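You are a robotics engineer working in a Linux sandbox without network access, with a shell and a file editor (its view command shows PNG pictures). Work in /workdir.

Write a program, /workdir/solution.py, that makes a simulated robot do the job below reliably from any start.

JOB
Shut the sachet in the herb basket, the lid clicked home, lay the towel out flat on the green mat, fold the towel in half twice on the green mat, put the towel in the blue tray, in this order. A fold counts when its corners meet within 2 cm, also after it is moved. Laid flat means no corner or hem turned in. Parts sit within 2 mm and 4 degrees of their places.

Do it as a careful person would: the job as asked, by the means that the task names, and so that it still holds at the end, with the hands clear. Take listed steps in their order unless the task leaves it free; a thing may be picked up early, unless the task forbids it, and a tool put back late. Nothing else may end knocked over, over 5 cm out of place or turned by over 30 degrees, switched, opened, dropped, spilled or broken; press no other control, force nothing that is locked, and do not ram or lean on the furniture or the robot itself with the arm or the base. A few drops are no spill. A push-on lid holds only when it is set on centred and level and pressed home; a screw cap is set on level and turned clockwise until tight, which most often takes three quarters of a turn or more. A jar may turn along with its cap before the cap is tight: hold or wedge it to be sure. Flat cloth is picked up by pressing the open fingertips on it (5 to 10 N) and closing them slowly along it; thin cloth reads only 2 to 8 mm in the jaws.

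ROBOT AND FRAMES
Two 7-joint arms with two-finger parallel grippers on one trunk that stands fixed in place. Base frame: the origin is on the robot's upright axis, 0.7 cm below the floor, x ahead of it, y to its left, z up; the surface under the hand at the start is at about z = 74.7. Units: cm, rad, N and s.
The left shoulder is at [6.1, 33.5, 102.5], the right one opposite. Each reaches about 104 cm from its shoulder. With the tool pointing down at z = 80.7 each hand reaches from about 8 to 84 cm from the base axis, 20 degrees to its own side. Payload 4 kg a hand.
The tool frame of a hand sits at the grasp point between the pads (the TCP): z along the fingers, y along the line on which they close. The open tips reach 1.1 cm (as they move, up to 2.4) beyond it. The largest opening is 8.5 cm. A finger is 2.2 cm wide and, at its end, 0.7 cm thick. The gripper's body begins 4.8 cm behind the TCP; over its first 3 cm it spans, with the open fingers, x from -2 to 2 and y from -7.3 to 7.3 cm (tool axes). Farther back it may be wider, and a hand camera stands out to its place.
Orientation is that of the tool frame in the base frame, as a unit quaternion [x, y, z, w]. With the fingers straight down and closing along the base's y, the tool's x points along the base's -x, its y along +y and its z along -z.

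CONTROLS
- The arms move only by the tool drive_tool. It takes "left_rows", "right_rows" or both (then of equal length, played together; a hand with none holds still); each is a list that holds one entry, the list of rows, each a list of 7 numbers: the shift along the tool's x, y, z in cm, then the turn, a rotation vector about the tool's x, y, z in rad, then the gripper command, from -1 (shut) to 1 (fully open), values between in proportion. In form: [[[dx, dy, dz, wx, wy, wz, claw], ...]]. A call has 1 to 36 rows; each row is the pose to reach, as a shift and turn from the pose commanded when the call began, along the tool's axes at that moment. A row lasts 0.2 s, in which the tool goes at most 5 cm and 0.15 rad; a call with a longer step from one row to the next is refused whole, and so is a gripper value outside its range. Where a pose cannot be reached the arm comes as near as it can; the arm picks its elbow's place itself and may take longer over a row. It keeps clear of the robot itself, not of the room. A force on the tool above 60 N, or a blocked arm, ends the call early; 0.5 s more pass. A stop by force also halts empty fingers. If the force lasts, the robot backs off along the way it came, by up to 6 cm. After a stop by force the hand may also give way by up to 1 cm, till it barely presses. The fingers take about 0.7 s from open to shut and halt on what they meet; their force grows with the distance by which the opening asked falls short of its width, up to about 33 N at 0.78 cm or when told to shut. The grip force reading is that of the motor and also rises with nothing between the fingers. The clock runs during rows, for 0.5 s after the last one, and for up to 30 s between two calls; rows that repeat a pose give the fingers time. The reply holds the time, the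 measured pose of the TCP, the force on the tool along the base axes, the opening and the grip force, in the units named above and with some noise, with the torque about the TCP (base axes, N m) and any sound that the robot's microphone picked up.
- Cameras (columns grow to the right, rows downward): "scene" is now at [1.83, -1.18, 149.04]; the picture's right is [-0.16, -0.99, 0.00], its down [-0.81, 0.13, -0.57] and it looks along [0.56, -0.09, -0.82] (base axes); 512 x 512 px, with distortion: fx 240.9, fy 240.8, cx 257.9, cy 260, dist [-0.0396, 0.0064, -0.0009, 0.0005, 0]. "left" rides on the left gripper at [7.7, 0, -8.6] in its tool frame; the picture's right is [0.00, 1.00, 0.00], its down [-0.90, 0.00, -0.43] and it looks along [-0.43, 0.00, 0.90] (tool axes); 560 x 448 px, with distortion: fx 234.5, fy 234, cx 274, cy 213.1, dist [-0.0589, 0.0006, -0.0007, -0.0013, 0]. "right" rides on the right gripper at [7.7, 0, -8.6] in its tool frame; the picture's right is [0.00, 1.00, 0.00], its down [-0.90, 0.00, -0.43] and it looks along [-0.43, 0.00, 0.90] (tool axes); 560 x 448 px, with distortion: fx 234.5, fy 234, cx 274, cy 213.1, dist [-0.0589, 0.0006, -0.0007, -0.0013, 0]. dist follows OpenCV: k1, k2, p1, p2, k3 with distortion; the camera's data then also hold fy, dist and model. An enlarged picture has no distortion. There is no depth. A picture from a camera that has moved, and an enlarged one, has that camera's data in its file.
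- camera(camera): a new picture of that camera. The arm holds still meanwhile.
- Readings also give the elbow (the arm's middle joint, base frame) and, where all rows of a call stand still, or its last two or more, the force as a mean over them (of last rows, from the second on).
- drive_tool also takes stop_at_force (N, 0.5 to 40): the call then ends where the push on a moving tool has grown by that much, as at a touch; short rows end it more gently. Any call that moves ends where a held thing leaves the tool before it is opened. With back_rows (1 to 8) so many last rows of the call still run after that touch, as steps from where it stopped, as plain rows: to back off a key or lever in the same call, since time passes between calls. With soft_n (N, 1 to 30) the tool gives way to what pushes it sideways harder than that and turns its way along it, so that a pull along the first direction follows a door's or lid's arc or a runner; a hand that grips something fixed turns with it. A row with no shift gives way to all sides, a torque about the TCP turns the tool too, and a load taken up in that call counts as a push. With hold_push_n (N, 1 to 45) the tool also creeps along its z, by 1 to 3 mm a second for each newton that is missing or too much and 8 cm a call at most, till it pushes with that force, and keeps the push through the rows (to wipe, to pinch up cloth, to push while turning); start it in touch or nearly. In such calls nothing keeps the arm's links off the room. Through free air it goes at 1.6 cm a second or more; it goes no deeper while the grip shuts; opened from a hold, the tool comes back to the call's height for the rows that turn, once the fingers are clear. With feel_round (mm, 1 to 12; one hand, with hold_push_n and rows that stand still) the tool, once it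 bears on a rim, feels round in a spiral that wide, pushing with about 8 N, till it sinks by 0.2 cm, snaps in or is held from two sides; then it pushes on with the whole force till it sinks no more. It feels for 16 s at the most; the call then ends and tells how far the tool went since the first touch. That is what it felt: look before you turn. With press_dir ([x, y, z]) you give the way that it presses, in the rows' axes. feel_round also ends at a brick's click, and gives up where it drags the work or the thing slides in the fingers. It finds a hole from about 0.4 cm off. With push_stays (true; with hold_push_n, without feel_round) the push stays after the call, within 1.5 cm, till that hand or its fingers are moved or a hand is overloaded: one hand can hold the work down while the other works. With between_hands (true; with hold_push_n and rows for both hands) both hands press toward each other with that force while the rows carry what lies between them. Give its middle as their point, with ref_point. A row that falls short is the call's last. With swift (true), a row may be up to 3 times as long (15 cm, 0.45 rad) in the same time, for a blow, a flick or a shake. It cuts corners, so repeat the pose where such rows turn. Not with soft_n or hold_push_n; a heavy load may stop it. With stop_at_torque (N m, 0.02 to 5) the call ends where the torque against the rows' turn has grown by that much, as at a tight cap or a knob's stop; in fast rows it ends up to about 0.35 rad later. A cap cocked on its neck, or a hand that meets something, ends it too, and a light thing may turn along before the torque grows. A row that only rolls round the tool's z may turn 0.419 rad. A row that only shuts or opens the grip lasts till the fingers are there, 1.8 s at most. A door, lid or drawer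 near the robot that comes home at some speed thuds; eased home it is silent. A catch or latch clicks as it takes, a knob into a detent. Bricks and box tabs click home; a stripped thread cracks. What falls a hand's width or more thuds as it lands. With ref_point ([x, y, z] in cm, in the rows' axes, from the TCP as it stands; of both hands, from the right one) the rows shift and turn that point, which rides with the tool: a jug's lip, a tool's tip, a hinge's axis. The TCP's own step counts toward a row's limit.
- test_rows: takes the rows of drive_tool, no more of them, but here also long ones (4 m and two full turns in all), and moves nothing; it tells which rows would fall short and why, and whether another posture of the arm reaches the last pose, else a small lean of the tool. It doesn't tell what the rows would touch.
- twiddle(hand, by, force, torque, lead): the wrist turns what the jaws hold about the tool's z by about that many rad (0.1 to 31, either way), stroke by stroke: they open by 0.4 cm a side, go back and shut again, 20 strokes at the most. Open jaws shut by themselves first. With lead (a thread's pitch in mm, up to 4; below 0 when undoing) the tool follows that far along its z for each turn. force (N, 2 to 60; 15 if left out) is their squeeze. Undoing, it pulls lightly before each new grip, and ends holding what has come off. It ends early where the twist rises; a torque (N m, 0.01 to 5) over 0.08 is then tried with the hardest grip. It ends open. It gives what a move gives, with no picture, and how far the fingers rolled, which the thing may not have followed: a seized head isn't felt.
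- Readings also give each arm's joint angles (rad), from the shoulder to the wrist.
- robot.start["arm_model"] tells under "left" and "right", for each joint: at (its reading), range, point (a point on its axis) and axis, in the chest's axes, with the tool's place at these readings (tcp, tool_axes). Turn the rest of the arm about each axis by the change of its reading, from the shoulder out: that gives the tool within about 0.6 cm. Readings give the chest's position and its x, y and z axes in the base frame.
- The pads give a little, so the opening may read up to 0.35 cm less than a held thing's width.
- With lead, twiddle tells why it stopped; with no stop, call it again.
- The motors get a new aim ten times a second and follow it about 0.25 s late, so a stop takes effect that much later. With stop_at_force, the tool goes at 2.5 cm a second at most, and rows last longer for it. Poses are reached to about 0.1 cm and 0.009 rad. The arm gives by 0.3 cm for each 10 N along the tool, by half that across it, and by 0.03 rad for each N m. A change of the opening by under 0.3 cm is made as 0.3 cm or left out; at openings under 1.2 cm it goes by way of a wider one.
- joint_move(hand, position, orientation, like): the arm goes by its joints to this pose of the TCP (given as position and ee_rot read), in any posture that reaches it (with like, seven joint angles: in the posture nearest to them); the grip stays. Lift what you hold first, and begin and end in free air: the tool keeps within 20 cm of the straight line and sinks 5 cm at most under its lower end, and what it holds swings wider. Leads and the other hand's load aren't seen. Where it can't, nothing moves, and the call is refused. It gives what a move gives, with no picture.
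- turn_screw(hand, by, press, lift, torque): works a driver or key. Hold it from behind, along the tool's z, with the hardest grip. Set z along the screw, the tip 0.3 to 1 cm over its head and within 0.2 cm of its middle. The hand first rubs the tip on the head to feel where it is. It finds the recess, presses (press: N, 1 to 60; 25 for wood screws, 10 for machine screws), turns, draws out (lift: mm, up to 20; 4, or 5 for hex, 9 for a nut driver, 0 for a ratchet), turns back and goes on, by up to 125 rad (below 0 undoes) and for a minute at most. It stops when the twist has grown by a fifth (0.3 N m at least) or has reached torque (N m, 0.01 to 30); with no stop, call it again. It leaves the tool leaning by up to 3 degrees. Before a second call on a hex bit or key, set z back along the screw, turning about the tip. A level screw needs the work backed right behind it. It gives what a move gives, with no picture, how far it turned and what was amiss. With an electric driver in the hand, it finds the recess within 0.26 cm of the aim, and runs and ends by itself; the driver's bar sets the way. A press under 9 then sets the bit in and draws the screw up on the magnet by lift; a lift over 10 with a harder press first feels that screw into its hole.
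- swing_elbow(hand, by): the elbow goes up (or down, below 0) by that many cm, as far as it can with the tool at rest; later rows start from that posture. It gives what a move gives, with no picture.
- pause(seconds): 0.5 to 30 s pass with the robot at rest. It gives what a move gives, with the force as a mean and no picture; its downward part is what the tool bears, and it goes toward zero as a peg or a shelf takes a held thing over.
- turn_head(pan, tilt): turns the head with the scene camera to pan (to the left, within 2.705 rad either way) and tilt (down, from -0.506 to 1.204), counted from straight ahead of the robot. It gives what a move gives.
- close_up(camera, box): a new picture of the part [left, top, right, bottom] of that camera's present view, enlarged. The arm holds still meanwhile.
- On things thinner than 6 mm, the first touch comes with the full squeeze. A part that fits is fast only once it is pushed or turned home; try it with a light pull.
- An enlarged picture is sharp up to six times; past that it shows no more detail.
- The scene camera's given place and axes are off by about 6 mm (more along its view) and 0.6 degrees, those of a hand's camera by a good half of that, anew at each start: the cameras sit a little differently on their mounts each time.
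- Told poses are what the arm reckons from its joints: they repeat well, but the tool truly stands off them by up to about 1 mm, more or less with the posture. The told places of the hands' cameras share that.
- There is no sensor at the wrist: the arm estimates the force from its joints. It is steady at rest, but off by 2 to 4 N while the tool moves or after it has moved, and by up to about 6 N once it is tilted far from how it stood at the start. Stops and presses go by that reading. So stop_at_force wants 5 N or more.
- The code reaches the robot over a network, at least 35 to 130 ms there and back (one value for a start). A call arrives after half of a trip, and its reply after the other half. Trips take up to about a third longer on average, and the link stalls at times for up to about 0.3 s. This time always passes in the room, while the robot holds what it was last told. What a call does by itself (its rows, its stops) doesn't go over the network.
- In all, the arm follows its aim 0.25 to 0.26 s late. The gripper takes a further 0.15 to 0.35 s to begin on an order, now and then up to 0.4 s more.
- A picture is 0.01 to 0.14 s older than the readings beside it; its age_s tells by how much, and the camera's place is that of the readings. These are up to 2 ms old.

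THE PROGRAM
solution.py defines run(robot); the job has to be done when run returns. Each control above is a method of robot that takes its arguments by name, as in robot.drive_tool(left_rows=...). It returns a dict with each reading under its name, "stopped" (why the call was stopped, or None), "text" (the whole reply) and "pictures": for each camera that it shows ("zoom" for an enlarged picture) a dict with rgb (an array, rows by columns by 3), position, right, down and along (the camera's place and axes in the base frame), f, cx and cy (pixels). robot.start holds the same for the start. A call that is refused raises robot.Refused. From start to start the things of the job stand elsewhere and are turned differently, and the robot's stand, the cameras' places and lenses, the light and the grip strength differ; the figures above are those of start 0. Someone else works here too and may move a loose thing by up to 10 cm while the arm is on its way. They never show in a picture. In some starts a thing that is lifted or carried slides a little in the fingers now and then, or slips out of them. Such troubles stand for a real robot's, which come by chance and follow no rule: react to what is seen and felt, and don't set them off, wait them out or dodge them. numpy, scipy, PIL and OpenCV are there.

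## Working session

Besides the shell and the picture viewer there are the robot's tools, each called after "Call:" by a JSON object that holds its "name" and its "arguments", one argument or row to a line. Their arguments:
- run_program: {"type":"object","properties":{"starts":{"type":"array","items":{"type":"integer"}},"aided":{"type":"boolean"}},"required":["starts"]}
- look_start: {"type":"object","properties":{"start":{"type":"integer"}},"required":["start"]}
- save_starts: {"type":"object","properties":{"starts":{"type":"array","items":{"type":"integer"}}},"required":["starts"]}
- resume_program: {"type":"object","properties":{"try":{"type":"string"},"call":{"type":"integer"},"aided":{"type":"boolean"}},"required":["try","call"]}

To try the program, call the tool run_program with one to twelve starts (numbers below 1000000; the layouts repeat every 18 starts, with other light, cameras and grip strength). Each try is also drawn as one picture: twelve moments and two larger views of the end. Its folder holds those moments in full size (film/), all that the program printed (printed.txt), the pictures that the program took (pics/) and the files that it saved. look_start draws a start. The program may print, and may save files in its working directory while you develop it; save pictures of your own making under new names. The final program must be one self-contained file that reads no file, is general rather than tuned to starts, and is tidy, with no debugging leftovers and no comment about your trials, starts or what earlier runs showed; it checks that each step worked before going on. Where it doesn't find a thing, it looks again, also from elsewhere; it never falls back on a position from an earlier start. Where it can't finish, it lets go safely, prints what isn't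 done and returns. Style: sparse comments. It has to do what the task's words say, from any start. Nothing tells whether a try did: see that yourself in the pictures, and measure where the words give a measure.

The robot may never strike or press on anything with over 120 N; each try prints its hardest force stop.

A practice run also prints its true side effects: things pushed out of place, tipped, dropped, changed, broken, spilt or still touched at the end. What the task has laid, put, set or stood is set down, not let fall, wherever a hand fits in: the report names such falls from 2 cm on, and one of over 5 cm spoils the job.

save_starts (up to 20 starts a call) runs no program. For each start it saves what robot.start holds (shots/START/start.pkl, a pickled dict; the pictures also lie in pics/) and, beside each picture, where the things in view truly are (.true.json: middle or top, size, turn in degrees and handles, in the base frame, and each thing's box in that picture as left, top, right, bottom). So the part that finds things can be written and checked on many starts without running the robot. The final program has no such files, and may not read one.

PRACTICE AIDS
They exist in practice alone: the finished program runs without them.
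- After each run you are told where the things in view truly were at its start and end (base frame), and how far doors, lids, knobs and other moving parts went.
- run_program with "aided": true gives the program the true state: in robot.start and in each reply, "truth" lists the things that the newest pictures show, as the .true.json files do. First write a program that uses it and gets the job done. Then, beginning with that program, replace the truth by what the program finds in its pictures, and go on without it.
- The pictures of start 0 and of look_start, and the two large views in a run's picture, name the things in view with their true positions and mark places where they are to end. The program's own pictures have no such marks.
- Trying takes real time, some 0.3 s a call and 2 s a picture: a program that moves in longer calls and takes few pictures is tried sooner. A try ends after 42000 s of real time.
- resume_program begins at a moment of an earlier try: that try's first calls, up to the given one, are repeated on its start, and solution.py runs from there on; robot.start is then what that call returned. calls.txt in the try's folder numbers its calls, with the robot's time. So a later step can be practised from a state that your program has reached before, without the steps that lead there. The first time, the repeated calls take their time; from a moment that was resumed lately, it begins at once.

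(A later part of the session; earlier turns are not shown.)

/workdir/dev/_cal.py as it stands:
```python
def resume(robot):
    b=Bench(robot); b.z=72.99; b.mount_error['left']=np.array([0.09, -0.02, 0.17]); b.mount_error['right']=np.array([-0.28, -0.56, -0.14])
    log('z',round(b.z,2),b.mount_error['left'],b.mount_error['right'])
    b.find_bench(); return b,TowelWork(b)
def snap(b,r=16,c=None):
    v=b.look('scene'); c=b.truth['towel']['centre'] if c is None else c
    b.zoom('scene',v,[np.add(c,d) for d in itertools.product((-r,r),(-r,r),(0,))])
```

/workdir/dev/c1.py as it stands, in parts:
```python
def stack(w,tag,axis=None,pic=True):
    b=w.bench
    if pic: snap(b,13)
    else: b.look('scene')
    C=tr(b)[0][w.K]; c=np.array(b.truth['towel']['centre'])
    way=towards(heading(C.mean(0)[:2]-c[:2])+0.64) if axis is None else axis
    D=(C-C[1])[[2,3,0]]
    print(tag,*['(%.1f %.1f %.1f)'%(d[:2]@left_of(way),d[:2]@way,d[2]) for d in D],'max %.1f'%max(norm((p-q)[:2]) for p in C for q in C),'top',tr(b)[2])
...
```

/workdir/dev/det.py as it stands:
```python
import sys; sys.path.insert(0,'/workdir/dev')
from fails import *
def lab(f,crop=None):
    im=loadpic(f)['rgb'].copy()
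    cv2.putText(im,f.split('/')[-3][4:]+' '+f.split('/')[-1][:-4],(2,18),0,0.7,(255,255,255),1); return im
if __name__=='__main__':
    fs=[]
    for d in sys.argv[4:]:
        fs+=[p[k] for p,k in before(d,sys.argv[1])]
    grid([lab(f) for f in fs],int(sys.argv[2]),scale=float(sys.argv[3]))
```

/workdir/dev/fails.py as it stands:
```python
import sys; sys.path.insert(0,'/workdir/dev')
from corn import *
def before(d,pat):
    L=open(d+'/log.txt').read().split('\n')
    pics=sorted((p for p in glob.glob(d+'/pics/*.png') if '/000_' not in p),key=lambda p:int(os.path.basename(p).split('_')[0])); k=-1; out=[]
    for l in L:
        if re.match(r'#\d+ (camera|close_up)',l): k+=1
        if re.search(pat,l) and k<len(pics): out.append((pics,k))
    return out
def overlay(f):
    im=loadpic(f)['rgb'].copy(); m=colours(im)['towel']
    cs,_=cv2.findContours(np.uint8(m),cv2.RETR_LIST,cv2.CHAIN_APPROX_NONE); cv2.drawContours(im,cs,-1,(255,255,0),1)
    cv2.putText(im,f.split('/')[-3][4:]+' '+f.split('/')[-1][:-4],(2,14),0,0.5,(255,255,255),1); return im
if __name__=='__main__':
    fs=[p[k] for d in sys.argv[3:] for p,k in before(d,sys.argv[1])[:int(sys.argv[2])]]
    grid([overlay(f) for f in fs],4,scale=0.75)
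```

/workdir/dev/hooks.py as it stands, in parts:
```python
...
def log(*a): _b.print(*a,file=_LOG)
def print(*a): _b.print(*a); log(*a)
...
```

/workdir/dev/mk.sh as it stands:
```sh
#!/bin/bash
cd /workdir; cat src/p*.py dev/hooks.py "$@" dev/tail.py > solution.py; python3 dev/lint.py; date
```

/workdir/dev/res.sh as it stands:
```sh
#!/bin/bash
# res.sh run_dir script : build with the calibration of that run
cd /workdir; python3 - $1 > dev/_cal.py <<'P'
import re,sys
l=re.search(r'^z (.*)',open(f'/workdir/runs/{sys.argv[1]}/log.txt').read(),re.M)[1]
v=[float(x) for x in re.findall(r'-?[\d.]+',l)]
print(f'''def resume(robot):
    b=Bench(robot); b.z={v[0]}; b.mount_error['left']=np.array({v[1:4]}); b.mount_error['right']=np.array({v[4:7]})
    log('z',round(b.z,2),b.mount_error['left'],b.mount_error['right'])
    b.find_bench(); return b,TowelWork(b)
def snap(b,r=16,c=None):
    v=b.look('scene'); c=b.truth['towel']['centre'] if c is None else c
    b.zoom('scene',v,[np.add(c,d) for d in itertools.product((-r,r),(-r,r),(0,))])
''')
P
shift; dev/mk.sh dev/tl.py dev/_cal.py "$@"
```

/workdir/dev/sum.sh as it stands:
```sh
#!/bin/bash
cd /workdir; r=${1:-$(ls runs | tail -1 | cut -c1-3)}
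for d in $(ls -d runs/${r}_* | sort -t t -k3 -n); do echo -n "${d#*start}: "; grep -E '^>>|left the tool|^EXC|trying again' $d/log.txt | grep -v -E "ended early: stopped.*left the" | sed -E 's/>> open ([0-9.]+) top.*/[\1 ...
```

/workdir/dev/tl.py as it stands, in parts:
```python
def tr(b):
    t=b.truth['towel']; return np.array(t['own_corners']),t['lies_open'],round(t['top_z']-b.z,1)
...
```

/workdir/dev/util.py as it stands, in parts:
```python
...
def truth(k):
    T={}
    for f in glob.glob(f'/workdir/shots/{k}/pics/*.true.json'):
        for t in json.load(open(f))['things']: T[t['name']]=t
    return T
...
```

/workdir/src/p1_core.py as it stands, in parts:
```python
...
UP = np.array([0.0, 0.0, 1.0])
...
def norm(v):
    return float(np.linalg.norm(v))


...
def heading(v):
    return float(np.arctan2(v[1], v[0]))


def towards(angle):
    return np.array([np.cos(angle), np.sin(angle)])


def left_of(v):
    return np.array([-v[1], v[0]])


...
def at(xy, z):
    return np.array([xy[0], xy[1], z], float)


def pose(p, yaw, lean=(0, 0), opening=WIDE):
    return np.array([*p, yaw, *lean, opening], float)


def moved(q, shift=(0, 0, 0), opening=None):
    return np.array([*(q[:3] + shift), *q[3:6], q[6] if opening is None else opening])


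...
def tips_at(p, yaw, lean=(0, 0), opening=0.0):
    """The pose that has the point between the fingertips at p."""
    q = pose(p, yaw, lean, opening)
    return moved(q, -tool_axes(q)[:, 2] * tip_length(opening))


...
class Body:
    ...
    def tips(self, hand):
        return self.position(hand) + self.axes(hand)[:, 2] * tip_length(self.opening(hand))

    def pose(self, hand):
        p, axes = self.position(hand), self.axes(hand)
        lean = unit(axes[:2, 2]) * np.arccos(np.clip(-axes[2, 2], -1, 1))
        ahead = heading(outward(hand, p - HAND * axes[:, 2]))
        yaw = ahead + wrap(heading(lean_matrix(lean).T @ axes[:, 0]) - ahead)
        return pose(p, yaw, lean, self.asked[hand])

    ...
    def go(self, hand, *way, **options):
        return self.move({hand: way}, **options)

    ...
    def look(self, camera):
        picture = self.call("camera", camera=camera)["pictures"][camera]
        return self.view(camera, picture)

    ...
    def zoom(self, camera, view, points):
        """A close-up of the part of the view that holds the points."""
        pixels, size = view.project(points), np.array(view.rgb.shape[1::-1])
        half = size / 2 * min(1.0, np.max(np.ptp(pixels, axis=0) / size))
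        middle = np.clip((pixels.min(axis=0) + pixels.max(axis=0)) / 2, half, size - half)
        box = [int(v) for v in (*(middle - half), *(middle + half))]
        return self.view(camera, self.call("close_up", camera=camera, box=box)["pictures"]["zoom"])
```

Call:
{"name": "run_program", "arguments": {
  "starts": [3,4,5,6,8,10,11,12,14,15,17,18],
  "aided": true
}}

```text
start 3: the program ran to its end; ended at 326 s after 169 calls; force stops 0; side effects: none; picture: runs/045_start3/film.png
truly, at the start (base frame, cm): herb sachet middle [73.7, -30.9, 75.3], turned -76.0 degrees; basket lid middle [71.6, -23.4, 75.0], turned -76.0 degrees; towel middle [51.8, 21.3, 75.4], its own corners [[63.2, 22.2, 73.6], [58.4, 14.3, 73.6], [55.8, 15.3, 75.2], [49.5, 33.4, 73.5]], 27% lying open; green mat top [71.9, -3.2, 73.3], turned -76.0 degrees; return tray top [61.0, -33.8, 73.7], turned -76.0 degrees; blue tray middle [61.0, -33.8, 75.0], turned -76.0 degrees; herb basket middle [75.7, -38.0, 75.9], turned -76.0 degrees
truly, at the end (base frame, cm): basket lid middle [75.9, -38.1, 78.6], turned -80.0 degrees; towel middle [55.2, -31.0, 74.9], its own corners [[44.9, -26.9, 76.2], [43.4, -27.6, 74.9], [44.7, -28.2, 74.4], [44.8, -26.3, 73.9]], 26% lying open; green mat top [71.9, -3.2, 73.3], turned -76.0 degrees; return tray top [61.0, -33.8, 73.7], turned -76.0 degrees; blue tray middle [61.0, -33.8, 75.0], turned -76.0 degrees
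the sachet isn't in the fingers; trying again
#57 t=90.4 | R [75.84, -38.12, 81.05] F[-6.09, -2.14, 16.81] o=1.59 g=40.9 heard: snap
real 1094

start 4: the program ran to its end; ended at 314 s after 158 calls; force stops 0; side effects: none; picture: runs/045_start4/film.png
truly, at the start (base frame, cm): herb sachet middle [60.4, -33.5, 76.7], turned -103.0 degrees; basket lid middle [62.0, -25.9, 76.4], turned -103.0 degrees; towel middle [59.0, 21.9, 77.0], its own corners [[70.1, 23.7, 77.0], [65.2, 14.4, 75.0], [65.2, 15.7, 75.5], [53.0, 33.9, 75.0]], 25% lying open; green mat top [71.5, -8.1, 74.7], turned -103.0 degrees; return tray top [47.8, -30.3, 75.1], turned -103.0 degrees; blue tray middle [47.8, -30.3, 76.4], turned -103.0 degrees; herb basket middle [58.9, -40.8, 77.3], turned -103.0 degrees
truly, at the end (base frame, cm): basket lid middle [59.2, -40.8, 80.0], turned -103.0 degrees; towel middle [46.9, -28.4, 76.4], its own corners [[53.0, -36.4, 75.4], [55.2, -36.3, 75.4], [56.2, -36.6, 75.4], [54.8, -36.7, 77.1]], 27% lying open; green mat top [71.5, -8.1, 74.7], turned -103.0 degrees; return tray top [47.8, -30.3, 75.1], turned -103.0 degrees; blue tray middle [47.8, -30.3, 76.4], turned -103.0 degrees; herb basket middle [59.2, -40.8, 77.3], turned -103.0 degrees; knurled nut middle [50.7, -78.8, 83.8], turned -103.0 degrees; pump head middle [49.7, -82.9, 81.5], turned -103.0 degrees
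#47 t=77.9 | R [58.99, -40.77, 82.27] F[-4.52, -0.85, 17.48] o=1.61 g=23.0 heard: snap
real 1080

start 5: the program ran to its end; ended at 468 s after 217 calls; force stops 0; side effects: face towel is still touched; picture: runs/045_start5/film.png
truly, at the start (base frame, cm): herb sachet middle [65.0, -36.1, 76.5], turned -7.0 degrees; basket lid middle [57.3, -35.3, 76.2], turned -7.0 degrees; towel middle [41.6, 4.1, 76.8], its own corners [[51.3, 8.1, 75.5], [48.9, -1.1, 74.8], [48.0, 0.7, 77.5], [35.2, 16.4, 75.1]], 24% lying open; green mat top [70.6, -17.7, 74.5], turned -76.0 degrees; return tray top [63.2, -48.9, 74.9], turned -7.0 degrees; blue tray middle [63.2, -48.9, 76.2], turned -7.0 degrees; herb basket middle [72.4, -36.8, 77.1], turned -7.0 degrees
truly, at the end (base frame, cm): basket lid middle [72.6, -36.7, 79.8], turned -7.0 degrees; towel middle [52.5, 2.1, 74.8], its own corners [[64.8, -19.1, 74.8], [38.0, -16.0, 75.4], [41.9, 22.7, 75.9], [68.8, 20.3, 74.8]], 98% lying open; green mat top [70.6, -17.7, 74.5], turned -76.0 degrees; return tray top [63.2, -48.9, 74.9], turned -7.0 degrees; herb basket middle [72.6, -36.7, 77.1], turned -8.0 degrees; blue tray middle [63.2, -48.9, 76.2], turned -7.0 degrees
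#45 t=72.3 | R [72.63, -36.93, 82.09] F[-4.73, 1.08, 16.37] o=1.61 g=30.8 heard: snap
the towel isn't in the fingers; trying again
the towel isn't in the fingers; trying again
EXC TimeoutError() [('g', 1143), ('release', 872), ('grip', 266), ('drive', 236), ('call', 1123)]
real 1615

start 6: the program ran to its end; ended at 475 s after 230 calls; force stops 0; side effects: face towel is still touched; picture: runs/045_start6/film.png
truly, at the start (base frame, cm): herb sachet middle [46.9, -44.9, 76.3], turned 144.0 degrees; basket lid middle [53.3, -49.3, 76.1], turned 144.0 degrees; towel middle [44.7, 14.6, 76.5], its own corners [[56.0, 16.6, 74.7], [50.7, 7.1, 74.6], [49.8, 9.5, 77.7], [41.0, 28.4, 74.6]], 27% lying open; green mat top [67.0, -8.7, 74.3], turned -84.0 degrees; return tray top [54.9, -34.6, 74.7], turned 144.0 degrees; herb basket middle [40.8, -40.6, 76.9], turned 144.0 degrees; blue tray middle [54.9, -34.6, 76.1], turned 144.0 degrees
truly, at the end (base frame, cm): basket lid middle [40.9, -40.7, 79.7], turned 143.0 degrees; towel middle [55.8, 17.0, 75.4], its own corners [[61.7, 27.7, 74.6], [59.4, 38.6, 74.6], [54.5, 10.4, 74.6], [48.0, -1.6, 74.6]], 49% lying open; green mat top [67.0, -8.7, 74.3], turned -84.0 degrees; return tray top [54.9, -34.6, 74.7], turned 144.0 degrees; blue tray middle [54.9, -34.6, 76.1], turned 144.0 degrees; herb basket middle [40.9, -40.7, 76.9], turned 143.0 degrees
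the sachet isn't in the fingers; trying again
#55 t=85.5 | R [40.98, -40.6, 82.17] F[-4.8, 0.46, 19.31] o=1.6 g=43.7 heard: snap
#88 t=148.6 | L [37.7, 35.0, 106.88] F[0.9, -1.1, -1.6] o=0.0 g=35.1 | R [33.17, -2.12, 106.71] F[-0.6, -0.3, -0.9] o=0.29 g=43.8 stopped in row 9 (left hand): the held thing left the tool
a move ended early: stopped in row 9 (left hand): the held thing left the tool; the commanded pose is now the measured one; trying again
the towel isn't in the fingers; trying again
EXC TimeoutError() [('g', 1143), ('carry', 866), ('move', 253), ('drive', 236), ('call', 1123)]
real 1609

start 8: the program ran to its end; ended at 328 s after 156 calls; force stops 0; side effects: none; picture: runs/045_start8/film.png
truly, at the start (base frame, cm): herb sachet middle [67.6, -42.3, 76.4], turned -80.0 degrees; basket lid middle [66.0, -34.7, 76.2], turned -80.0 degrees; towel middle [49.1, 15.5, 76.5], its own corners [[60.3, 15.7, 75.2], [55.6, 8.0, 74.7], [52.5, 8.4, 77.2], [45.9, 29.6, 74.7]], 27% lying open; green mat top [67.6, -14.5, 74.4], turned -80.0 degrees; return tray top [54.8, -44.3, 74.8], turned -80.0 degrees; blue tray middle [54.8, -44.3, 76.2], turned -80.0 degrees
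truly, at the end (base frame, cm): basket lid middle [69.3, -47.9, 79.8], turned -76.0 degrees; towel middle [53.7, -45.7, 76.0], its own corners [[63.7, -50.7, 77.4], [65.0, -49.9, 76.0], [64.4, -50.2, 75.5], [63.8, -50.4, 75.1]], 26% lying open; green mat top [67.6, -14.5, 74.4], turned -80.0 degrees; return tray top [54.8, -44.4, 74.8], turned -80.0 degrees; blue tray middle [54.8, -44.4, 76.2], turned -80.0 degrees
#45 t=85.5 | R [69.49, -49.14, 82.09] F[-0.37, 1.38, 7.73] o=1.61 g=26.6 the right tool went since the first touch: [0.37, 0.58, -0.88] heard: snap stopped in row 8 (right hand): it sank and bears again, or is held from two sides
real 1051

start 10: the program ran to its end; ended at 481 s after 237 calls; force stops 0; side effects: none; picture: runs/045_start10/film.png
truly, at the start (base frame, cm): herb sachet middle [68.1, -17.1, 76.5], turned -79.0 degrees; basket lid middle [66.4, -9.5, 76.3], turned -79.0 degrees; towel middle [49.7, 31.7, 76.7], its own corners [[61.1, 35.8, 74.8], [57.0, 25.4, 74.8], [54.9, 27.5, 76.5], [44.2, 45.5, 74.8]], 26% lying open; green mat top [67.7, 10.6, 74.5], turned -79.0 degrees; return tray top [55.3, -19.4, 74.9], turned -79.0 degrees; blue tray middle [55.3, -19.4, 76.3], turned -79.0 degrees; herb basket middle [69.8, -24.3, 77.1], turned -79.0 degrees
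truly, at the end (base frame, cm): basket lid middle [70.2, -24.3, 79.9], turned -79.0 degrees; towel middle [41.9, 11.4, 75.7], its own corners [[35.1, 2.5, 77.6], [34.6, 1.5, 75.9], [34.8, 2.0, 75.3], [35.2, 2.8, 74.8]], 27% lying open; green mat top [67.7, 10.6, 74.5], turned -79.0 degrees; return tray top [55.3, -19.4, 74.9], turned -79.0 degrees; blue tray middle [55.3, -19.4, 76.3], turned -79.0 degrees; herb basket middle [70.2, -24.3, 77.1], turned -79.0 degrees
#45 t=74.7 | R [70.12, -24.39, 82.33] F[-5.11, 0.26, 17.21] o=1.6 g=26.8 heard: snap
#73 t=130.7 | L [52.38, 4.01, 127.79] F[1.0, 1.1, -0.9] o=0.49 g=27.2 left hand out of reach, approached as far as the arm can: row 27 (row 27: joint 6 at its end (1 is at the shoulder); short by 1.3 cm and 0.122 rad)
#74 t=131.5 | L [52.31, 3.89, 127.97] F[1.5, 0.9, -1.6] o=0.49 g=26.6 left hand out of reach, approached as far as the arm can: row 1 (row 1: joint 6 at its end (1 is at the shoulder); short by 0.5 cm and 0.035 rad)
#75 t=132.8 | L [52.48, 6.09, 125.92] F[1.2, 1.2, -2.1] o=0.49 g=26.9 left hand out of reach, approached as far as the arm can: row 2 (row 2: joint 6 at its end (1 is at the shoulder); short by 2.8 cm and 0.105 rad)
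a move ended early: out of reach; trying again
the towel isn't in the fingers; trying again
EXC TimeoutError() [('survey', 782), ('park', 519), ('move', 253), ('drive', 236), ('call', 1123)]
real 1602

start 11: the program ran to its end; ended at 375 s after 192 calls; force stops 0; side effects: none; picture: runs/045_start11/film.png
truly, at the start (base frame, cm): herb sachet middle [51.7, -45.1, 76.5], turned -167.0 degrees; basket lid middle [59.3, -43.2, 76.2], turned -167.0 degrees; towel middle [46.3, 14.5, 76.8], its own corners [[56.4, 17.2, 76.7], [52.5, 8.0, 74.8], [53.3, 10.6, 75.7], [37.1, 27.1, 74.8]], 24% lying open; green mat top [61.7, -6.3, 74.5], turned -86.0 degrees; return tray top [49.1, -32.3, 74.9], turned -167.0 degrees; blue tray middle [49.1, -32.3, 76.2], turned -167.0 degrees; herb basket middle [44.5, -46.9, 77.1], turned -167.0 degrees
truly, at the end (base frame, cm): basket lid middle [45.0, -47.0, 79.9], turned -166.0 degrees; towel middle [50.7, -30.5, 76.2], its own corners [[46.1, -40.8, 75.2], [47.2, -41.6, 75.6], [46.5, -41.6, 76.0], [45.8, -41.0, 77.1]], 26% lying open; green mat top [61.7, -6.3, 74.5], turned -86.0 degrees; return tray top [49.1, -32.4, 74.9], turned -167.0 degrees; herb basket middle [45.0, -47.0, 77.1], turned -166.0 degrees; blue tray middle [49.1, -32.4, 76.2], turned -167.0 degrees
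#52 t=92.6 | R [44.81, -46.96, 82.36] F[0.19, -1.35, 8.54] o=1.59 g=23.6 the right tool went since the first touch: [0.07, 0.03, 0.02]
#53 t=94.7 | R [44.92, -47.03, 82.02] F[-7.21, 0.52, 37.57] o=1.59 g=24.0 heard: snap
the towel isn't where it was; trying again
the towel isn't where it was; trying again
real 1170

start 12: the program ran to its end; ended at 490 s after 222 calls; force stops 0; side effects: face towel is still touched; picture: runs/045_start12/film.png
truly, at the start (base frame, cm): herb sachet middle [56.0, -35.4, 75.9], turned -88.0 degrees; basket lid middle [55.5, -27.6, 75.7], turned -88.0 degrees; towel middle [43.5, 17.4, 76.1], its own corners [[55.0, 16.8, 74.2], [48.9, 9.2, 74.2], [47.0, 11.0, 76.3], [42.7, 30.1, 74.2]], 27% lying open; green mat top [60.1, -7.9, 74.0], turned -88.0 degrees; return tray top [43.0, -35.5, 74.3], turned -88.0 degrees; blue tray middle [43.0, -35.5, 75.7], turned -88.0 degrees; herb basket middle [56.5, -42.7, 76.5], turned -88.0 degrees
truly, at the end (base frame, cm): basket lid middle [56.7, -42.8, 79.3], turned -89.0 degrees; towel middle [43.7, 13.7, 74.7], its own corners [[33.6, -4.6, 76.5], [32.5, -3.8, 74.2], [41.9, 34.4, 74.2], [40.4, 33.5, 76.2]], 50% lying open; green mat top [60.1, -7.9, 74.0], turned -88.0 degrees; return tray top [43.0, -35.5, 74.3], turned -88.0 degrees; blue tray middle [43.0, -35.5, 75.7], turned -88.0 degrees; herb basket middle [56.7, -42.8, 76.5], turned -87.0 degrees
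#45 t=92.9 | R [56.48, -42.83, 81.92] F[0.18, 0.22, 7.88] o=1.6 g=40.5 the right tool went since the first touch: [-0.03, 0.06, 0.0]
#46 t=95.2 | R [56.73, -42.86, 81.61] F[-6.52, 0.88, 35.98] o=1.6 g=41.0 heard: snap
the towel doesn't lie flat yet; trying again
EXC TimeoutError() [('g', 1143), ('take', 858), ('grip', 266), ('drive', 236), ('call', 1123)]
real 1612

start 14: the program ran to its end; ended at 285 s after 154 calls; force stops 0; side effects: none; picture: runs/045_start14/film.png
truly, at the start (base frame, cm): herb sachet middle [60.2, -30.2, 75.5], turned -85.0 degrees; basket lid middle [59.3, -22.4, 75.3], turned -85.0 degrees; towel middle [38.9, 26.6, 75.7], its own corners [[48.9, 31.5, 76.9], [45.5, 20.4, 73.8], [45.3, 23.4, 75.3], [30.2, 37.5, 74.0]], 26% lying open; green mat top [62.9, -2.5, 73.5], turned -85.0 degrees; return tray top [47.2, -31.0, 73.9], turned -85.0 degrees; blue tray middle [47.2, -31.0, 75.3], turned -85.0 degrees; herb basket middle [61.0, -37.5, 76.1], turned -85.0 degrees
truly, at the end (base frame, cm): basket lid middle [61.2, -37.5, 78.9], turned -85.0 degrees; towel middle [42.6, -27.0, 75.2], its own corners [[31.8, -23.2, 74.2], [33.8, -22.5, 74.2], [31.9, -22.4, 76.1], [30.8, -21.9, 74.2]], 26% lying open; green mat top [62.9, -2.5, 73.5], turned -85.0 degrees; return tray top [47.2, -31.0, 73.9], turned -85.0 degrees; blue tray middle [47.2, -31.0, 75.3], turned -85.0 degrees; herb basket middle [61.2, -37.5, 76.1], turned -85.0 degrees
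#51 t=80.9 | R [61.09, -37.56, 81.38] F[-3.81, -0.68, 18.37] o=1.6 g=39.5 heard: snap
real 949

start 15: the program ran to its end; ended at 479 s after 223 calls; force stops 0; side effects: face towel is still touched; picture: runs/045_start15/film.png
truly, at the start (base frame, cm): herb sachet middle [35.4, -50.6, 75.0], turned 122.0 degrees; basket lid middle [39.7, -57.1, 74.8], turned 122.0 degrees; towel middle [50.2, 9.6, 75.1], its own corners [[61.2, 8.2, 73.3], [55.7, 1.6, 73.3], [52.6, 2.2, 74.6], [49.3, 23.2, 73.3]], 27% lying open; green mat top [62.4, -17.6, 73.0], turned -92.0 degrees; return tray top [46.6, -44.0, 73.4], turned 122.0 degrees; blue tray middle [46.6, -44.0, 74.8], turned 122.0 degrees; herb basket middle [31.3, -44.4, 75.6], turned 122.0 degrees
truly, at the end (base frame, cm): basket lid middle [31.3, -44.3, 78.4], turned 124.0 degrees; towel middle [48.4, -44.6, 75.1], its own corners [[39.5, -43.9, 77.0], [39.2, -43.7, 75.5], [41.8, -42.6, 79.5], [39.2, -43.7, 77.8]], 22% lying open; green mat top [62.4, -17.6, 73.0], turned -92.0 degrees; return tray top [46.6, -44.0, 73.4], turned 122.0 degrees; blue tray middle [46.6, -44.0, 74.8], turned 122.0 degrees; herb basket middle [31.3, -44.3, 75.6], turned 124.0 degrees
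#51 t=90.6 | R [31.46, -44.15, 81.33] F[-0.48, 0.46, 8.34] o=1.56 g=36.0 the right tool went since the first touch: [-0.04, 0.35, -0.82] heard: snap stopped in row 8 (right hand): it sank and bears again, or is held from two sides
the towel doesn't lie flat yet; trying again
EXC TimeoutError() [('attempt', 1092), ('persist', 31), ('put_away', 1064), ('drive', 236), ('call', 1123)]
real 1616

start 17: the program ran to its end; ended at 348 s after 172 calls; force stops 0; side effects: none; picture: runs/045_start17/film.png
truly, at the start (base frame, cm): herb sachet middle [58.0, -36.5, 76.0], turned -94.0 degrees; basket lid middle [58.3, -28.7, 75.7], turned -94.0 degrees; towel middle [49.4, 24.0, 76.1], its own corners [[59.6, 21.3, 74.3], [54.1, 15.3, 74.3], [52.5, 17.2, 77.4], [48.8, 38.1, 74.2]], 27% lying open; green mat top [65.0, -9.7, 74.0], turned -94.0 degrees; return tray top [45.0, -35.3, 74.4], turned -94.0 degrees; blue tray middle [45.0, -35.3, 75.7], turned -94.0 degrees; herb basket middle [57.6, -43.9, 76.6], turned -94.0 degrees
truly, at the end (base frame, cm): basket lid middle [57.8, -44.0, 79.3], turned -94.0 degrees; towel middle [42.9, -33.4, 75.6], its own corners [[53.0, -40.0, 75.5], [50.9, -40.0, 76.6], [51.8, -39.9, 74.6], [52.8, -40.1, 75.0]], 26% lying open; green mat top [65.0, -9.7, 74.0], turned -94.0 degrees; return tray top [45.0, -35.3, 74.4], turned -94.0 degrees; blue tray middle [45.0, -35.3, 75.7], turned -94.0 degrees; herb basket middle [57.8, -44.0, 76.6], turned -94.0 degrees
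#47 t=80.0 | R [57.55, -44.03, 81.63] F[-2.91, 0.08, 18.05] o=1.6 g=20.2 heard: snap
real 1191

start 18: the program ran to its end; ended at 450 s after 206 calls; force stops 0; side effects: face towel is still touched; picture: runs/045_start18/film.png
truly, at the start (base frame, cm): herb sachet middle [60.9, -36.9, 76.1], turned -93.0 degrees; basket lid middle [61.1, -29.1, 75.8], turned -93.0 degrees; towel middle [52.4, 12.3, 76.4], its own corners [[62.6, 17.8, 77.1], [58.8, 6.2, 74.4], [58.5, 8.2, 74.9], [40.7, 23.3, 74.4]], 26% lying open; green mat top [67.2, -9.9, 74.1], turned -93.0 degrees; return tray top [48.0, -36.0, 74.5], turned -93.0 degrees; blue tray middle [48.0, -36.0, 75.8], turned -93.0 degrees; herb basket middle [60.8, -44.3, 76.7], turned -93.0 degrees
truly, at the end (base frame, cm): basket lid middle [61.0, -44.5, 79.4], turned -93.0 degrees; towel middle [58.4, 7.9, 74.7], its own corners [[40.5, 16.9, 74.4], [66.1, 31.2, 74.4], [48.9, 1.0, 74.4], [59.3, -16.3, 74.4]], 64% lying open; green mat top [67.2, -9.9, 74.1], turned -93.0 degrees; return tray top [48.0, -36.0, 74.5], turned -93.0 degrees; blue tray middle [48.0, -36.0, 75.8], turned -93.0 degrees; herb basket middle [61.0, -44.5, 76.7], turned -93.0 degrees
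#45 t=71.0 | R [60.99, -44.44, 81.81] F[-4.75, 2.23, 18.28] o=1.58 g=38.8 heard: snap
the towel doesn't lie flat yet; trying again
EXC TimeoutError() [('g', 1143), ('release', 872), ('grip', 266), ('drive', 236), ('call', 1123)]
real 1614
```

```bash
cd /workdir && dev/sum.sh
```

```text
3: the sachet isn't in the fingers; trying again [0.27] l2+10.1 [0.38] l0 [0.5] l0 r2 [0.71] l0 r3 [1.0] o 0.43 0.49 F1 (-0.2 0.9 1.4)(1.7 0.5 0.7) top 2.3 [40.3 15.8] o 0.67 F2 (1.8 0.6 0.6)(0.6 1.1 1.6)(0.6 -0.3 2.4) max 1.9 top 4.4 [20.6 17. ] o 1.36 T (1.8 0.6 0.5)(0.8 1.7 1.0)(0.6 0.1 2.3) max 1.9 top 4.2 [20.5 16.7] 
4: [0.25] l3 [0.42] l3 r1 [0.7] l3+2.5 r0 [0.98] l2 r1 [1.0] o 0.6 0.65 F1 (-0.5 0.8 1.6)(0.5 0.4 0.4) top 2.1 [40.8 15.4] o 1.03 F2 (0.5 0.4 0.4)(0.4 1.0 0.8)(0.4 0.0 2.4) max 1.1 top 4.1 [20.8 16.2] o 1.25 T (0.6 2.1 0.0)(0.6 3.2 0.0)(0.1 1.8 1.7) max 3.2 top 4.2 [21.9 15.2] 
5: [0.24] l0 [0.32] l2 [0.39] l2 r0 EMPTY [0.39] l0 [0.39] l2+4.4 [0.4] l2+3.9 r0+5.3 EMPTY [0.4] l0 [0.27] l2 [0.35] l0+13.2 [0.37] l2 [0.39] l2 r0 [0.61] l2 r1 EXC TimeoutError() [('g', 1143), ('release', 872), ('grip', 266), ('drive', 236), ('call', 1123)] 
6: the sachet isn't in the fingers; trying again [0.27] l0+4.9 [0.5] l0 r2 SLIP [0.19] l0 [0.35] l0 r2 EMPTY [0.35] l2 [0.45] l2 r0 [0.61] l1 [0.49] l1 r3 [0.64] l1 [0.47] l1 r3 [0.73] l1 [0.5] l1 r3 EXC TimeoutError() [('g', 1143), ('carry', 866), ('move', 253), ('drive', 236), ('call', 1123)] 
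8: [0.27] l2+9.5 [0.4] l0 [0.5] l0 r2 [0.71] l0 r3 [1.0] o 0.43 0.43 F1 (0.7 0.9 2.3)(-0.0 0.8 0.5) top 2.6 [40.3 15.3] o 0.72 F2 (-0.1 0.8 0.5)(0.5 1.7 1.1)(0.3 0.6 2.6) max 1.7 top 3.7 [21. 16.3] o 1.61 T (0.1 0.6 0.4)(0.3 1.3 0.9)(-0.3 -0.2 2.3) max 1.5 top 3.4 [20.7 16.7] 
10: [0.26] l3 [0.39] l1+7.2 a move ended early: out of reach; trying again [0.22] l2+4.4 [0.45] l0 [0.45] l0 r2 EMPTY [0.45] l2+9.5 [0.39] l0 [0.41] l0 r2 [0.63] l0 r2+10.4 [0.65] l0 r3 [0.92] l1 r2 [1.0] o 0.49 0.46 F1 (0.0 1.0 2.3)(-0.3 0.8 1.2) top 2.6 [40.1 15.2] o 0.76 EXC TimeoutError() [('survey', 782), ('park', 519), ('move', 253), ('drive', 236), ('call', 1123)] 
11: [0.24] l3 [0.4] MOVED [0.4] MOVED [0.4] l1+7.0 [0.42] l3 [0.47] l3 r1+4.3 [0.76] l3 r0 [1.0] o 0.43 0.64 F1 (0.6 0.9 2.2)(0.8 0.5 0.4) top 2.6 [40.6 15.5] o 0.75 F2 (0.8 0.4 0.5)(0.4 1.0 0.9)(0.0 0.1 2.1) max 1.0 top 3.8 [20.3 16.2] o 1.48 T (0.9 1.0 0.4)(0.2 0.9 0.8)(-0.3 0.1 1.9) max 1.5 top 4.2 [21.1 16. ] 
12: [0.27] l2+9.2 [0.43] l0 [0.47] l0 r2 [0.52] l3 [0.57] l3 r1 [0.61] l3 [0.45] l3 r1 [0.69] l3 the towel doesn't lie flat yet; trying again [0.5] l3 r1 [0.69] l2 r1 [1.0] o 0.41 0.54 F1 (-0.7 1.3 1.5)(1.2 0.6 2.3) top 2.5 [40.9 15.4] EXC TimeoutError() [('g', 1143), ('take', 858), ('grip', 266), ('drive', 236), ('call', 1123)] 
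14: [0.26] l3 [0.52] l3 r1 [0.71] l2 r1 [1.0] o 0.52 0.56 F1 (-0.8 1.1 1.4)(1.0 0.5 2.0) top 2.5 [41.3 15.9] o 0.65 F2 (0.4 0.6 0.6)(-0.9 1.7 0.1)(-0.4 1.0 2.1) max 1.9 top 4.1 [21.1 15.8] o 1.04 T (0.4 2.1 0.0)(-1.1 2.9 0.0)(-0.4 1.9 1.9) max 3.1 top 4.0 [21.7 15.6] 
15: [0.27] l2+9.6 [0.39] l0 [0.42] l3 [0.35] r1+6.6 [0.32] l3+8.8 [0.38] l3+4.7 r1 [0.55] l2 r1 [0.99] l3 r0 the towel doesn't lie flat yet; trying again [1.0] o 0.44 0.56 F1 (-0.6 0.9 1.7)(0.8 0.4 2.3) top 2.8 [40.9 15.4] o 1.12 F2 (0.2 0.5 0.5)(-0.0 0.9 0.9)(1.0 -0.2 2.0) max 1.5 top 4.6 [20.8 15.6] o 1.36 EXC TimeoutError() [('attempt', 1092), ('persist', 31), ('put_away', 1064), ('drive', 236), ('call', 1123)] 
17: [0.27] l2+9.0 [0.42] l0 [0.56] l0 r2 [0.68] l1+2.4 r2 [0.96] l0 r3 [1.0] o 0.47 0.47 F1 (-1.3 0.9 1.0)(0.6 0.6 1.3) top 2.3 [40.5 15.1] o 0.62 F2 (0.4 0.7 0.6)(0.4 1.3 1.2)(0.8 -1.0 1.9) max 2.3 top 4.2 [20.8 15.9] o 1.29 T (-0.1 1.0 0.4)(0.0 1.2 0.9)(-0.2 -0.9 2.0) max 2.1 top 4.6 [20.6 15.2] 
18: [0.26] l3 [0.46] l1 [0.46] l1 r3 [0.59] l1 [0.53] l1 r3 [0.56] l1 [0.58] l1 r3 [0.58] l1 the towel doesn't lie flat yet; trying again [0.53] l1 r3+3.5 [0.54] l1 [0.48] l1 r3 EXC TimeoutError() [('g', 1143), ('release', 872), ('grip', 266), ('drive', 236), ('call', 1123)] 
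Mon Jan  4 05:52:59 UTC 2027
```

```bash
cd /workdir && python3 dev/det.py '^>> (F[12]|T)' 4 0.75 runs/045_start{4,14,17,3}
```

```text
(no output)
```

View /workdir/pics/m.png

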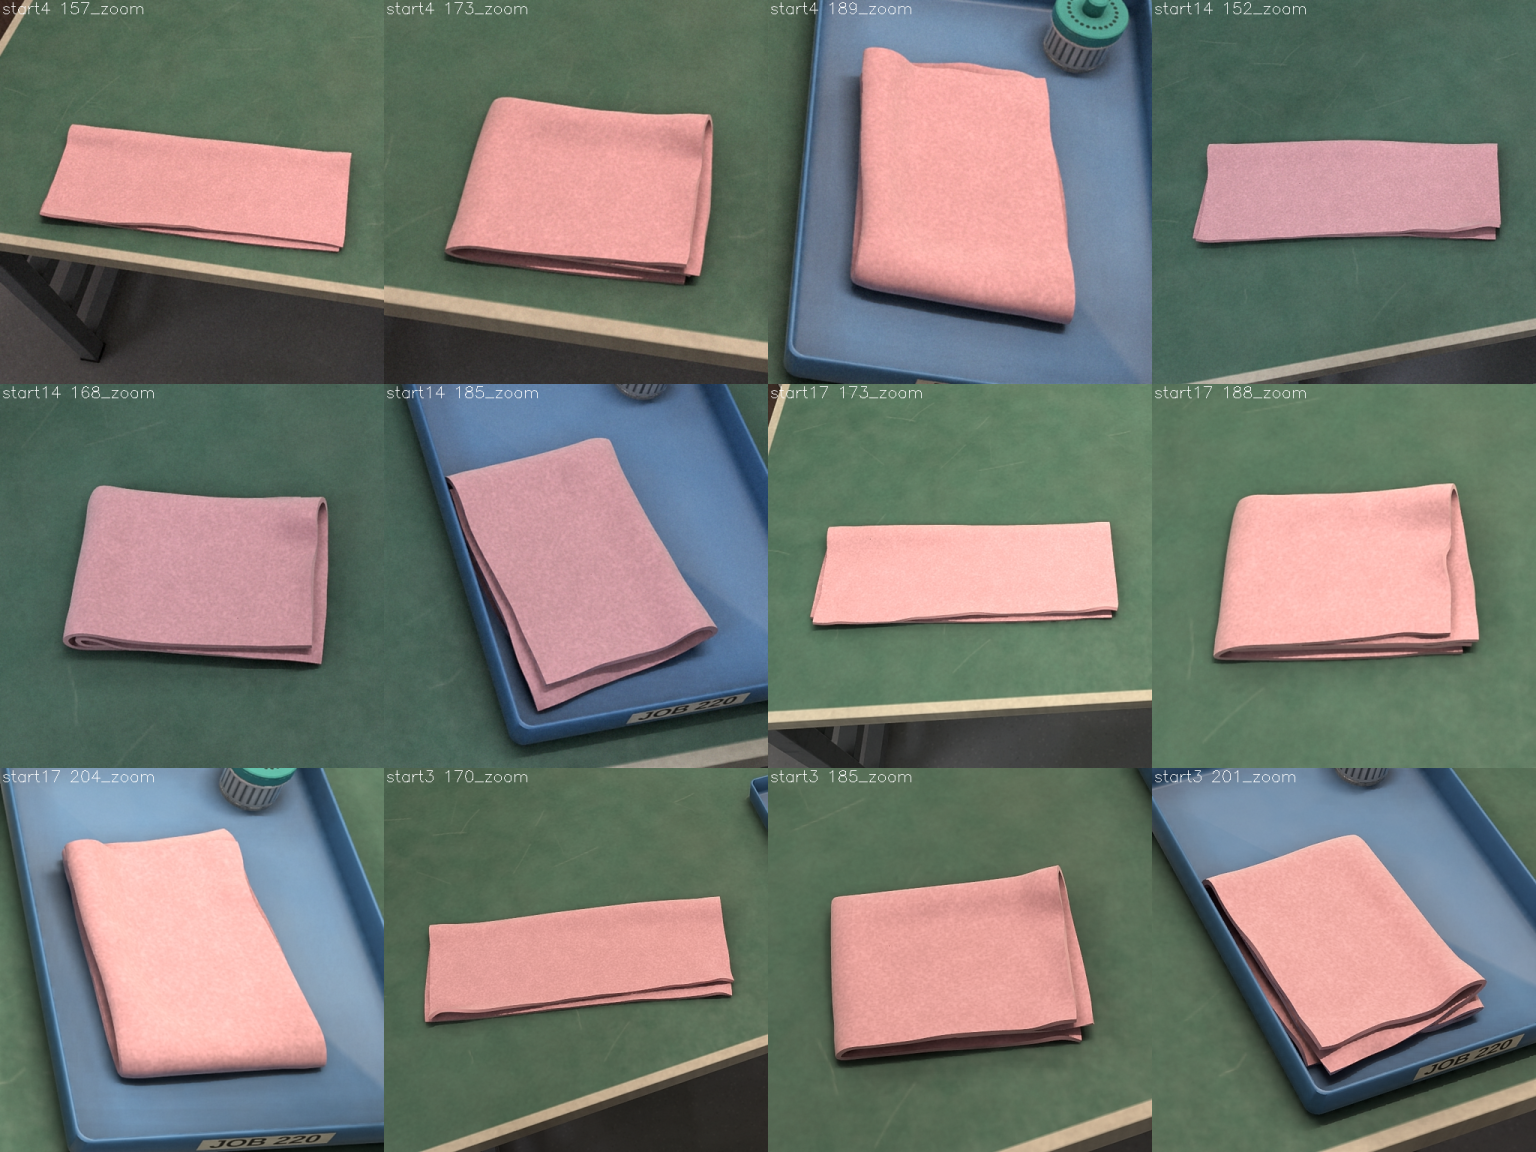

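```bash
cd /workdir && cat > dev/mv.py <<'E'
import re,ast,sys,glob,numpy as np
np.set_printoptions(precision=1,suppress=True,linewidth=200,sign=' ',floatmode='fixed')
for d in sys.argv[1:]:
    C=None;K=None;done=set();errs=[]
    for l in open(d+'/log.txt'):
        if re.match(r'#\d+ (camera|close_up)',l) and '(' in l: C=np.array(ast.literal_eval(l[l.index('('):])[0])
        if l.startswith('corner'): errs.append([float(x) for x in re.search(r'err \[(.*?)\]',l)[1].split()])
        if l.startswith('K ') and K is None:
            K=ast.literal_eval(l[2:]); C0=C[K,:2]; r=C0[1]-C0[0]; r/=np.linalg.norm(r); M=np.array([[-r[1],r[0]],r]).T; E=np.array(errs[-4:])@M
        if l.startswith('>> F1') and 1 not in done:
            done.add(1); C1=C[K,:2]
            print(d[5:].ljust(12),'bottom moved',((C1-C0)[:2]@M).ravel(),'top-aim',((C1[[3,2]]-C0[:2])@M).ravel(),'skew',((C0[[3,2]]-C0[:2])@M).ravel(),'see',E[:,0])
        if l.startswith('>> F2') and 2 not in done:
            done.add(2); C2=C[K,:2]
            print(' '*40,'F2 bottom moved',(C2-C1)[1]@M,'outer-aim',(C2[0]-C1[1])@M)
E
python3 dev/mv.py runs/043_* runs/045_*
```

```text
043_start0   bottom moved [ 0.4 -0.0  0.1 -0.0] top-aim [ 0.5  0.7  0.6  0.2] skew [29.2 -0.0 29.4 -0.4] see [-0.0  0.0  0.2 -0.2]
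                                         F2 bottom moved [-0.0 -0.2] outer-aim [ 0.1 -0.7]
043_start1   bottom moved [ 0.3 -0.3  0.2  0.2] top-aim [ 0.3  0.4  0.3  0.4] skew [29.3 -0.4 29.5  0.3] see [-0.2 -0.1  0.0 -0.1]
                                         F2 bottom moved [-0.1 -0.2] outer-aim [ 0.1 -0.2]
043_start13  bottom moved [ 0.2 -0.0 -0.1  0.0] top-aim [ 0.5  0.7  0.3  0.4] skew [ 29.5   0.4  29.4   0.8] see [-0.3  0.2 -0.2 -0.1]
                                         F2 bottom moved [-0.0 -0.1] outer-aim [ 0.5 -0.2]
043_start15  bottom moved [ 0.1 -0.1 -0.1 -0.1] top-aim [ 0.9  0.6  0.7  0.5] skew [29.0 -0.2 29.3  0.5] see [-0.2  0.1  0.1  0.1]
                                         F2 bottom moved [ 0.0  0.2] outer-aim [ 0.0 -0.5]
043_start16  bottom moved [ 0.2 -0.2  0.1  0.1] top-aim [ 0.7  0.7  0.4  0.3] skew [29.1 -0.8 29.4 -0.3] see [-0.1 -0.2  0.1  0.0]
                                         F2 bottom moved [ 0.1  0.1] outer-aim [-0.3 -0.3]
043_start2   bottom moved [ 0.2 -0.1 -0.1  0.0] top-aim [ 0.7  0.5  0.4  0.8] skew [29.3 -0.5 28.9  0.5] see [-0.2  0.1 -0.1  0.1]
                                         F2 bottom moved [ 0.0  0.3] outer-aim [-0.2  0.1]
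043_start4   bottom moved [ 0.8  0.0 -0.1 -0.1] top-aim [-0.1  0.6  0.1 -0.0] skew [29.0  0.1 29.3 -1.0] see [-0.1 -0.1  0.0 -0.1]
                                         F2 bottom moved [-0.0 -0.2] outer-aim [ 0.5 -0.6]
043_start5   bottom moved [ 0.2 -0.1 -0.3 -0.1] top-aim [ 0.4  0.6  1.0  0.6] skew [ 29.4   0.2  29.2   0.7] see [ 0.0 -0.2  0.2  0.1]
                                         F2 bottom moved [-0.2 -0.1] outer-aim [-0.3 -1.1]
043_start6   bottom moved [ 0.3  0.2 -0.1  0.0] top-aim [ 0.3  0.8  0.5  0.4] skew [ 29.4   1.0  29.1   0.4] see [-0.1 -0.1 -0.1  0.1]
043_start7   bottom moved [ 0.2 -0.2  0.0  0.1] top-aim [ 0.6  0.6  0.4  0.3] skew [29.4 -0.7 29.4 -0.2] see [ 0.0 -0.1  0.1 -0.1]
                                         F2 bottom moved [ 0.0  0.2] outer-aim [-0.3 -0.6]
043_start8   bottom moved [-0.1  0.0 -0.1  0.0] top-aim [ 1.1  0.7  0.1  0.7] skew [ 28.9   0.3  29.1   0.8] see [-0.1 -0.0  0.1  0.0]
                                         F2 bottom moved [-0.0 -0.1] outer-aim [-0.1  0.3]
043_start9   bottom moved [-0.1  0.0  0.0  0.0] top-aim [ 0.3  0.2 -0.1  0.3] skew [ 29.0   0.2  29.4   0.5] see [-0.2 -0.2  0.1 -0.0]
                                         F2 bottom moved [ 0.0  0.0] outer-aim [-0.2 -0.6]
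045_start10  bottom moved [ 0.4  0.0 -0.1 -0.0] top-aim [ 0.4  1.0 -0.4  0.8] skew [ 29.2   0.7  29.2   0.2] see [-0.0  0.1  0.1  0.1]
045_start11  bottom moved [ 0.1 -0.0  0.0  0.1] top-aim [ 0.7  1.0  0.7  0.6] skew [29.4 -0.2 29.4  0.4] see [-0.1 -0.1  0.0  0.0]
                                         F2 bottom moved [-0.1 -0.1] outer-aim [-0.1  0.0]
045_start12  bottom moved [ 0.4 -0.3 -0.3 -0.0] top-aim [-0.3  1.0  0.9  0.5] skew [29.6 -0.5 29.4 -0.1] see [-0.1  0.0 -0.0  0.1]
045_start14  bottom moved [ 0.4 -0.2 -0.4  0.0] top-aim [-0.4  0.8  0.6  0.6] skew [29.5 -0.1 28.9  0.1] see [-0.1 -0.1 -0.0 -0.0]
                                         F2 bottom moved [-0.0 -0.2] outer-aim [-0.4  0.8]
045_start15  bottom moved [ 0.9 -0.0 -0.4 -0.1] top-aim [ 0.3  0.9  0.4  0.4] skew [29.4 -0.1 29.3 -0.4] see [-0.1 -0.1  0.0  0.1]
                                         F2 bottom moved [-0.1 -0.1] outer-aim [ 0.9 -0.3]
045_start17  bottom moved [ 0.8  0.1 -0.3 -0.1] top-aim [-0.5  1.1  0.3  0.6] skew [29.3 -0.2 29.4 -1.0] see [ 0.0 -0.2  0.1 -0.1]
                                         F2 bottom moved [ 0.0  0.0] outer-aim [ 0.8 -1.0]
045_start3   bottom moved [ 0.1 -0.1 -0.2 -0.1] top-aim [-0.1  0.8  1.5  0.4] skew [ 28.8   0.3  29.3   0.3] see [-0.1  0.1  0.2  0.1]
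                                         F2 bottom moved [ 0.0 -0.1] outer-aim [ 0.6 -0.4]
045_start4   bottom moved [ 0.3 -0.1 -0.1 -0.2] top-aim [-0.3  0.8  0.4  0.2] skew [29.2  0.2 29.3 -0.4] see [-0.1 -0.1 -0.1 -0.2]
                                         F2 bottom moved [-0.2  0.0] outer-aim [ 0.2  0.1]
045_start8   bottom moved [-0.0 -0.1  0.0  0.1] top-aim [ 0.7  0.8 -0.0  0.9] skew [ 29.2   0.2  29.6   0.8] see [-0.2 -0.1  0.1  0.0]
                                         F2 bottom moved [-0.0 -0.1] outer-aim [ 0.3  0.5]
```

```bash
cd /workdir && cat > dev/e17.py <<'E'
def side(w,name):
    b=w.bench; C=tr(b)[0][w.K]; v=b.look('scene'); m=C.mean(0); way=w.way
    ims=[]
    for s in (-17,-2):
        c=m+at(way*s,0); ims.append(b.zoom('scene',v,[c+d for d in itertools.product((-3,3),(-5,5),(0,))]).rgb[128:384])
    cv2.imwrite(name+'.png',np.hstack(ims)[...,::-1])
def run(robot):
    b,w=resume(robot); w.K=[0,3,2,1]; h='right'
    b.look('scene'); C=tr(b)[0][w.K]; c=np.array(b.truth['towel']['centre'])
    way=w.way=towards(heading(C.mean(0)[:2]-c[:2])+0.64); out=left_of(way)
    stack(w,'before',way,False); side(w,'s0')
    def P(a,o,z,yaw=heading(out),op=0): return tips_at(at(C[1,:2]+a*way+o*out,b.z+z),yaw,opening=op)
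    def away(): b.go(h,moved(b.pose(h),UP*4),P(12,8,14))
    b.go(h,P(-2.2,1.5,8)); b.go(h,P(-2.2,1.5,0.5),step=0.4,stop_at_force=6); print(b.tips(h)[2]-b.z); stack(w,'pressing',way,False); away(); stack(w,'pressed',way,False); side(w,'s1')
    b.go(h,P(4,0.8,8),P(4,0.8,0.3)); b.go(h,P(0.2,0.8,0.3),step=0.4); stack(w,'jogging',way,False); b.go(h,P(3,0.8,0.3),step=0.5); away(); stack(w,'jogged',way,False); side(w,'s2')
    print(tr(b)[0][w.K[1]]-C[1])
    b.go(h,P(-17,2,8),P(-17,2,1.9),step=2); b.go(h,P(-1,2,1.9),step=1); away(); stack(w,'stroked',way,False); side(w,'s3')
    print(tr(b)[0][w.K[1]]-C[1]); C=tr(b)[0][w.K]
    b.go(h,P(-5,2,8),P(-5,2,1.55),step=2); b.go(h,P(-3.8,2,1.55),step=0.3); away(); stack(w,'nudged',way,False); side(w,'s4')
    print(tr(b)[0][w.K[1]]-C[1])
E
dev/res.sh 043_start15 dev/c1.py dev/e17.py
```

```text
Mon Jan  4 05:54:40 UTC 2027
```

Call:
{"name": "resume_program", "arguments": {
  "try": "043_start15",
  "call": 150,
  "aided": true
}}

```text
start 15: the program ran to its end; ended at 328 s after 37 calls; force stops 0; side effects: none; picture: runs/046_start15/film.png
truly, at the start (base frame, cm): herb sachet middle [35.4, -50.6, 75.0], turned 122.0 degrees; basket lid middle [39.7, -57.1, 74.8], turned 122.0 degrees; towel middle [50.2, 9.6, 75.1], its own corners [[61.2, 8.2, 73.3], [55.7, 1.6, 73.3], [52.6, 2.2, 74.6], [49.3, 23.2, 73.3]], 27% lying open; green mat top [62.4, -17.6, 73.0], turned -92.0 degrees; return tray top [46.6, -44.0, 73.4], turned 122.0 degrees; blue tray middle [46.6, -44.0, 74.8], turned 122.0 degrees; herb basket middle [31.3, -44.4, 75.6], turned 122.0 degrees
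truly, at the end (base frame, cm): basket lid middle [31.4, -44.5, 78.4], turned 122.0 degrees; towel middle [46.0, -15.2, 74.2], its own corners [[46.4, -26.5, 75.8], [47.5, -26.9, 74.6], [47.6, -26.5, 74.1], [47.0, -26.9, 73.3]], 27% lying open; green mat top [62.4, -17.6, 73.0], turned -92.0 degrees; return tray top [46.6, -44.0, 73.4], turned 122.0 degrees; blue tray middle [46.6, -44.0, 74.8], turned 122.0 degrees; herb basket middle [31.4, -44.5, 75.6], turned 122.0 degrees
before (0.7 0.5 0.8) (0.3 1.0 1.3) (0.0 -0.7 2.7) max 1.7 top 3.8
1.2766567590929299
pressing (0.6 0.4 0.3) (0.3 0.9 1.0) (-0.2 -0.6 1.1) max 1.5 top 3.8
pressed (0.5 0.4 0.7) (0.2 0.9 1.3) (-0.2 -0.7 2.5) max 1.6 top 3.8
jogging (0.9 -0.3 0.8) (0.5 -0.3 1.3) (-0.3 -0.7 2.2) max 1.2 top 3.7
jogged (0.6 -0.1 0.8) (0.3 0.1 1.3) (-0.3 -0.7 2.5) max 1.1 top 3.7
[0.  0.1 0. ]
stroked (0.4 -0.5 0.7) (0.3 -0.1 1.3) (-0.6 -0.1 2.5) max 1.1 top 3.7
[ 11.9 -11.6   0. ]
nudged (0.6 -0.5 0.8) (0.5 -0.0 1.3) (-0.6 -0.3 2.5) max 1.2 top 3.5
[-0.5 -1.1  0. ]
real 98
```

```bash
cd /workdir && python3 -c "
import cv2,glob,numpy as np
cv2.imwrite('pics/m.png',np.vstack([cv2.imread(f) for f in sorted(glob.glob('runs/046*/s?.png'))]))"
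```

```text
(no output)
```

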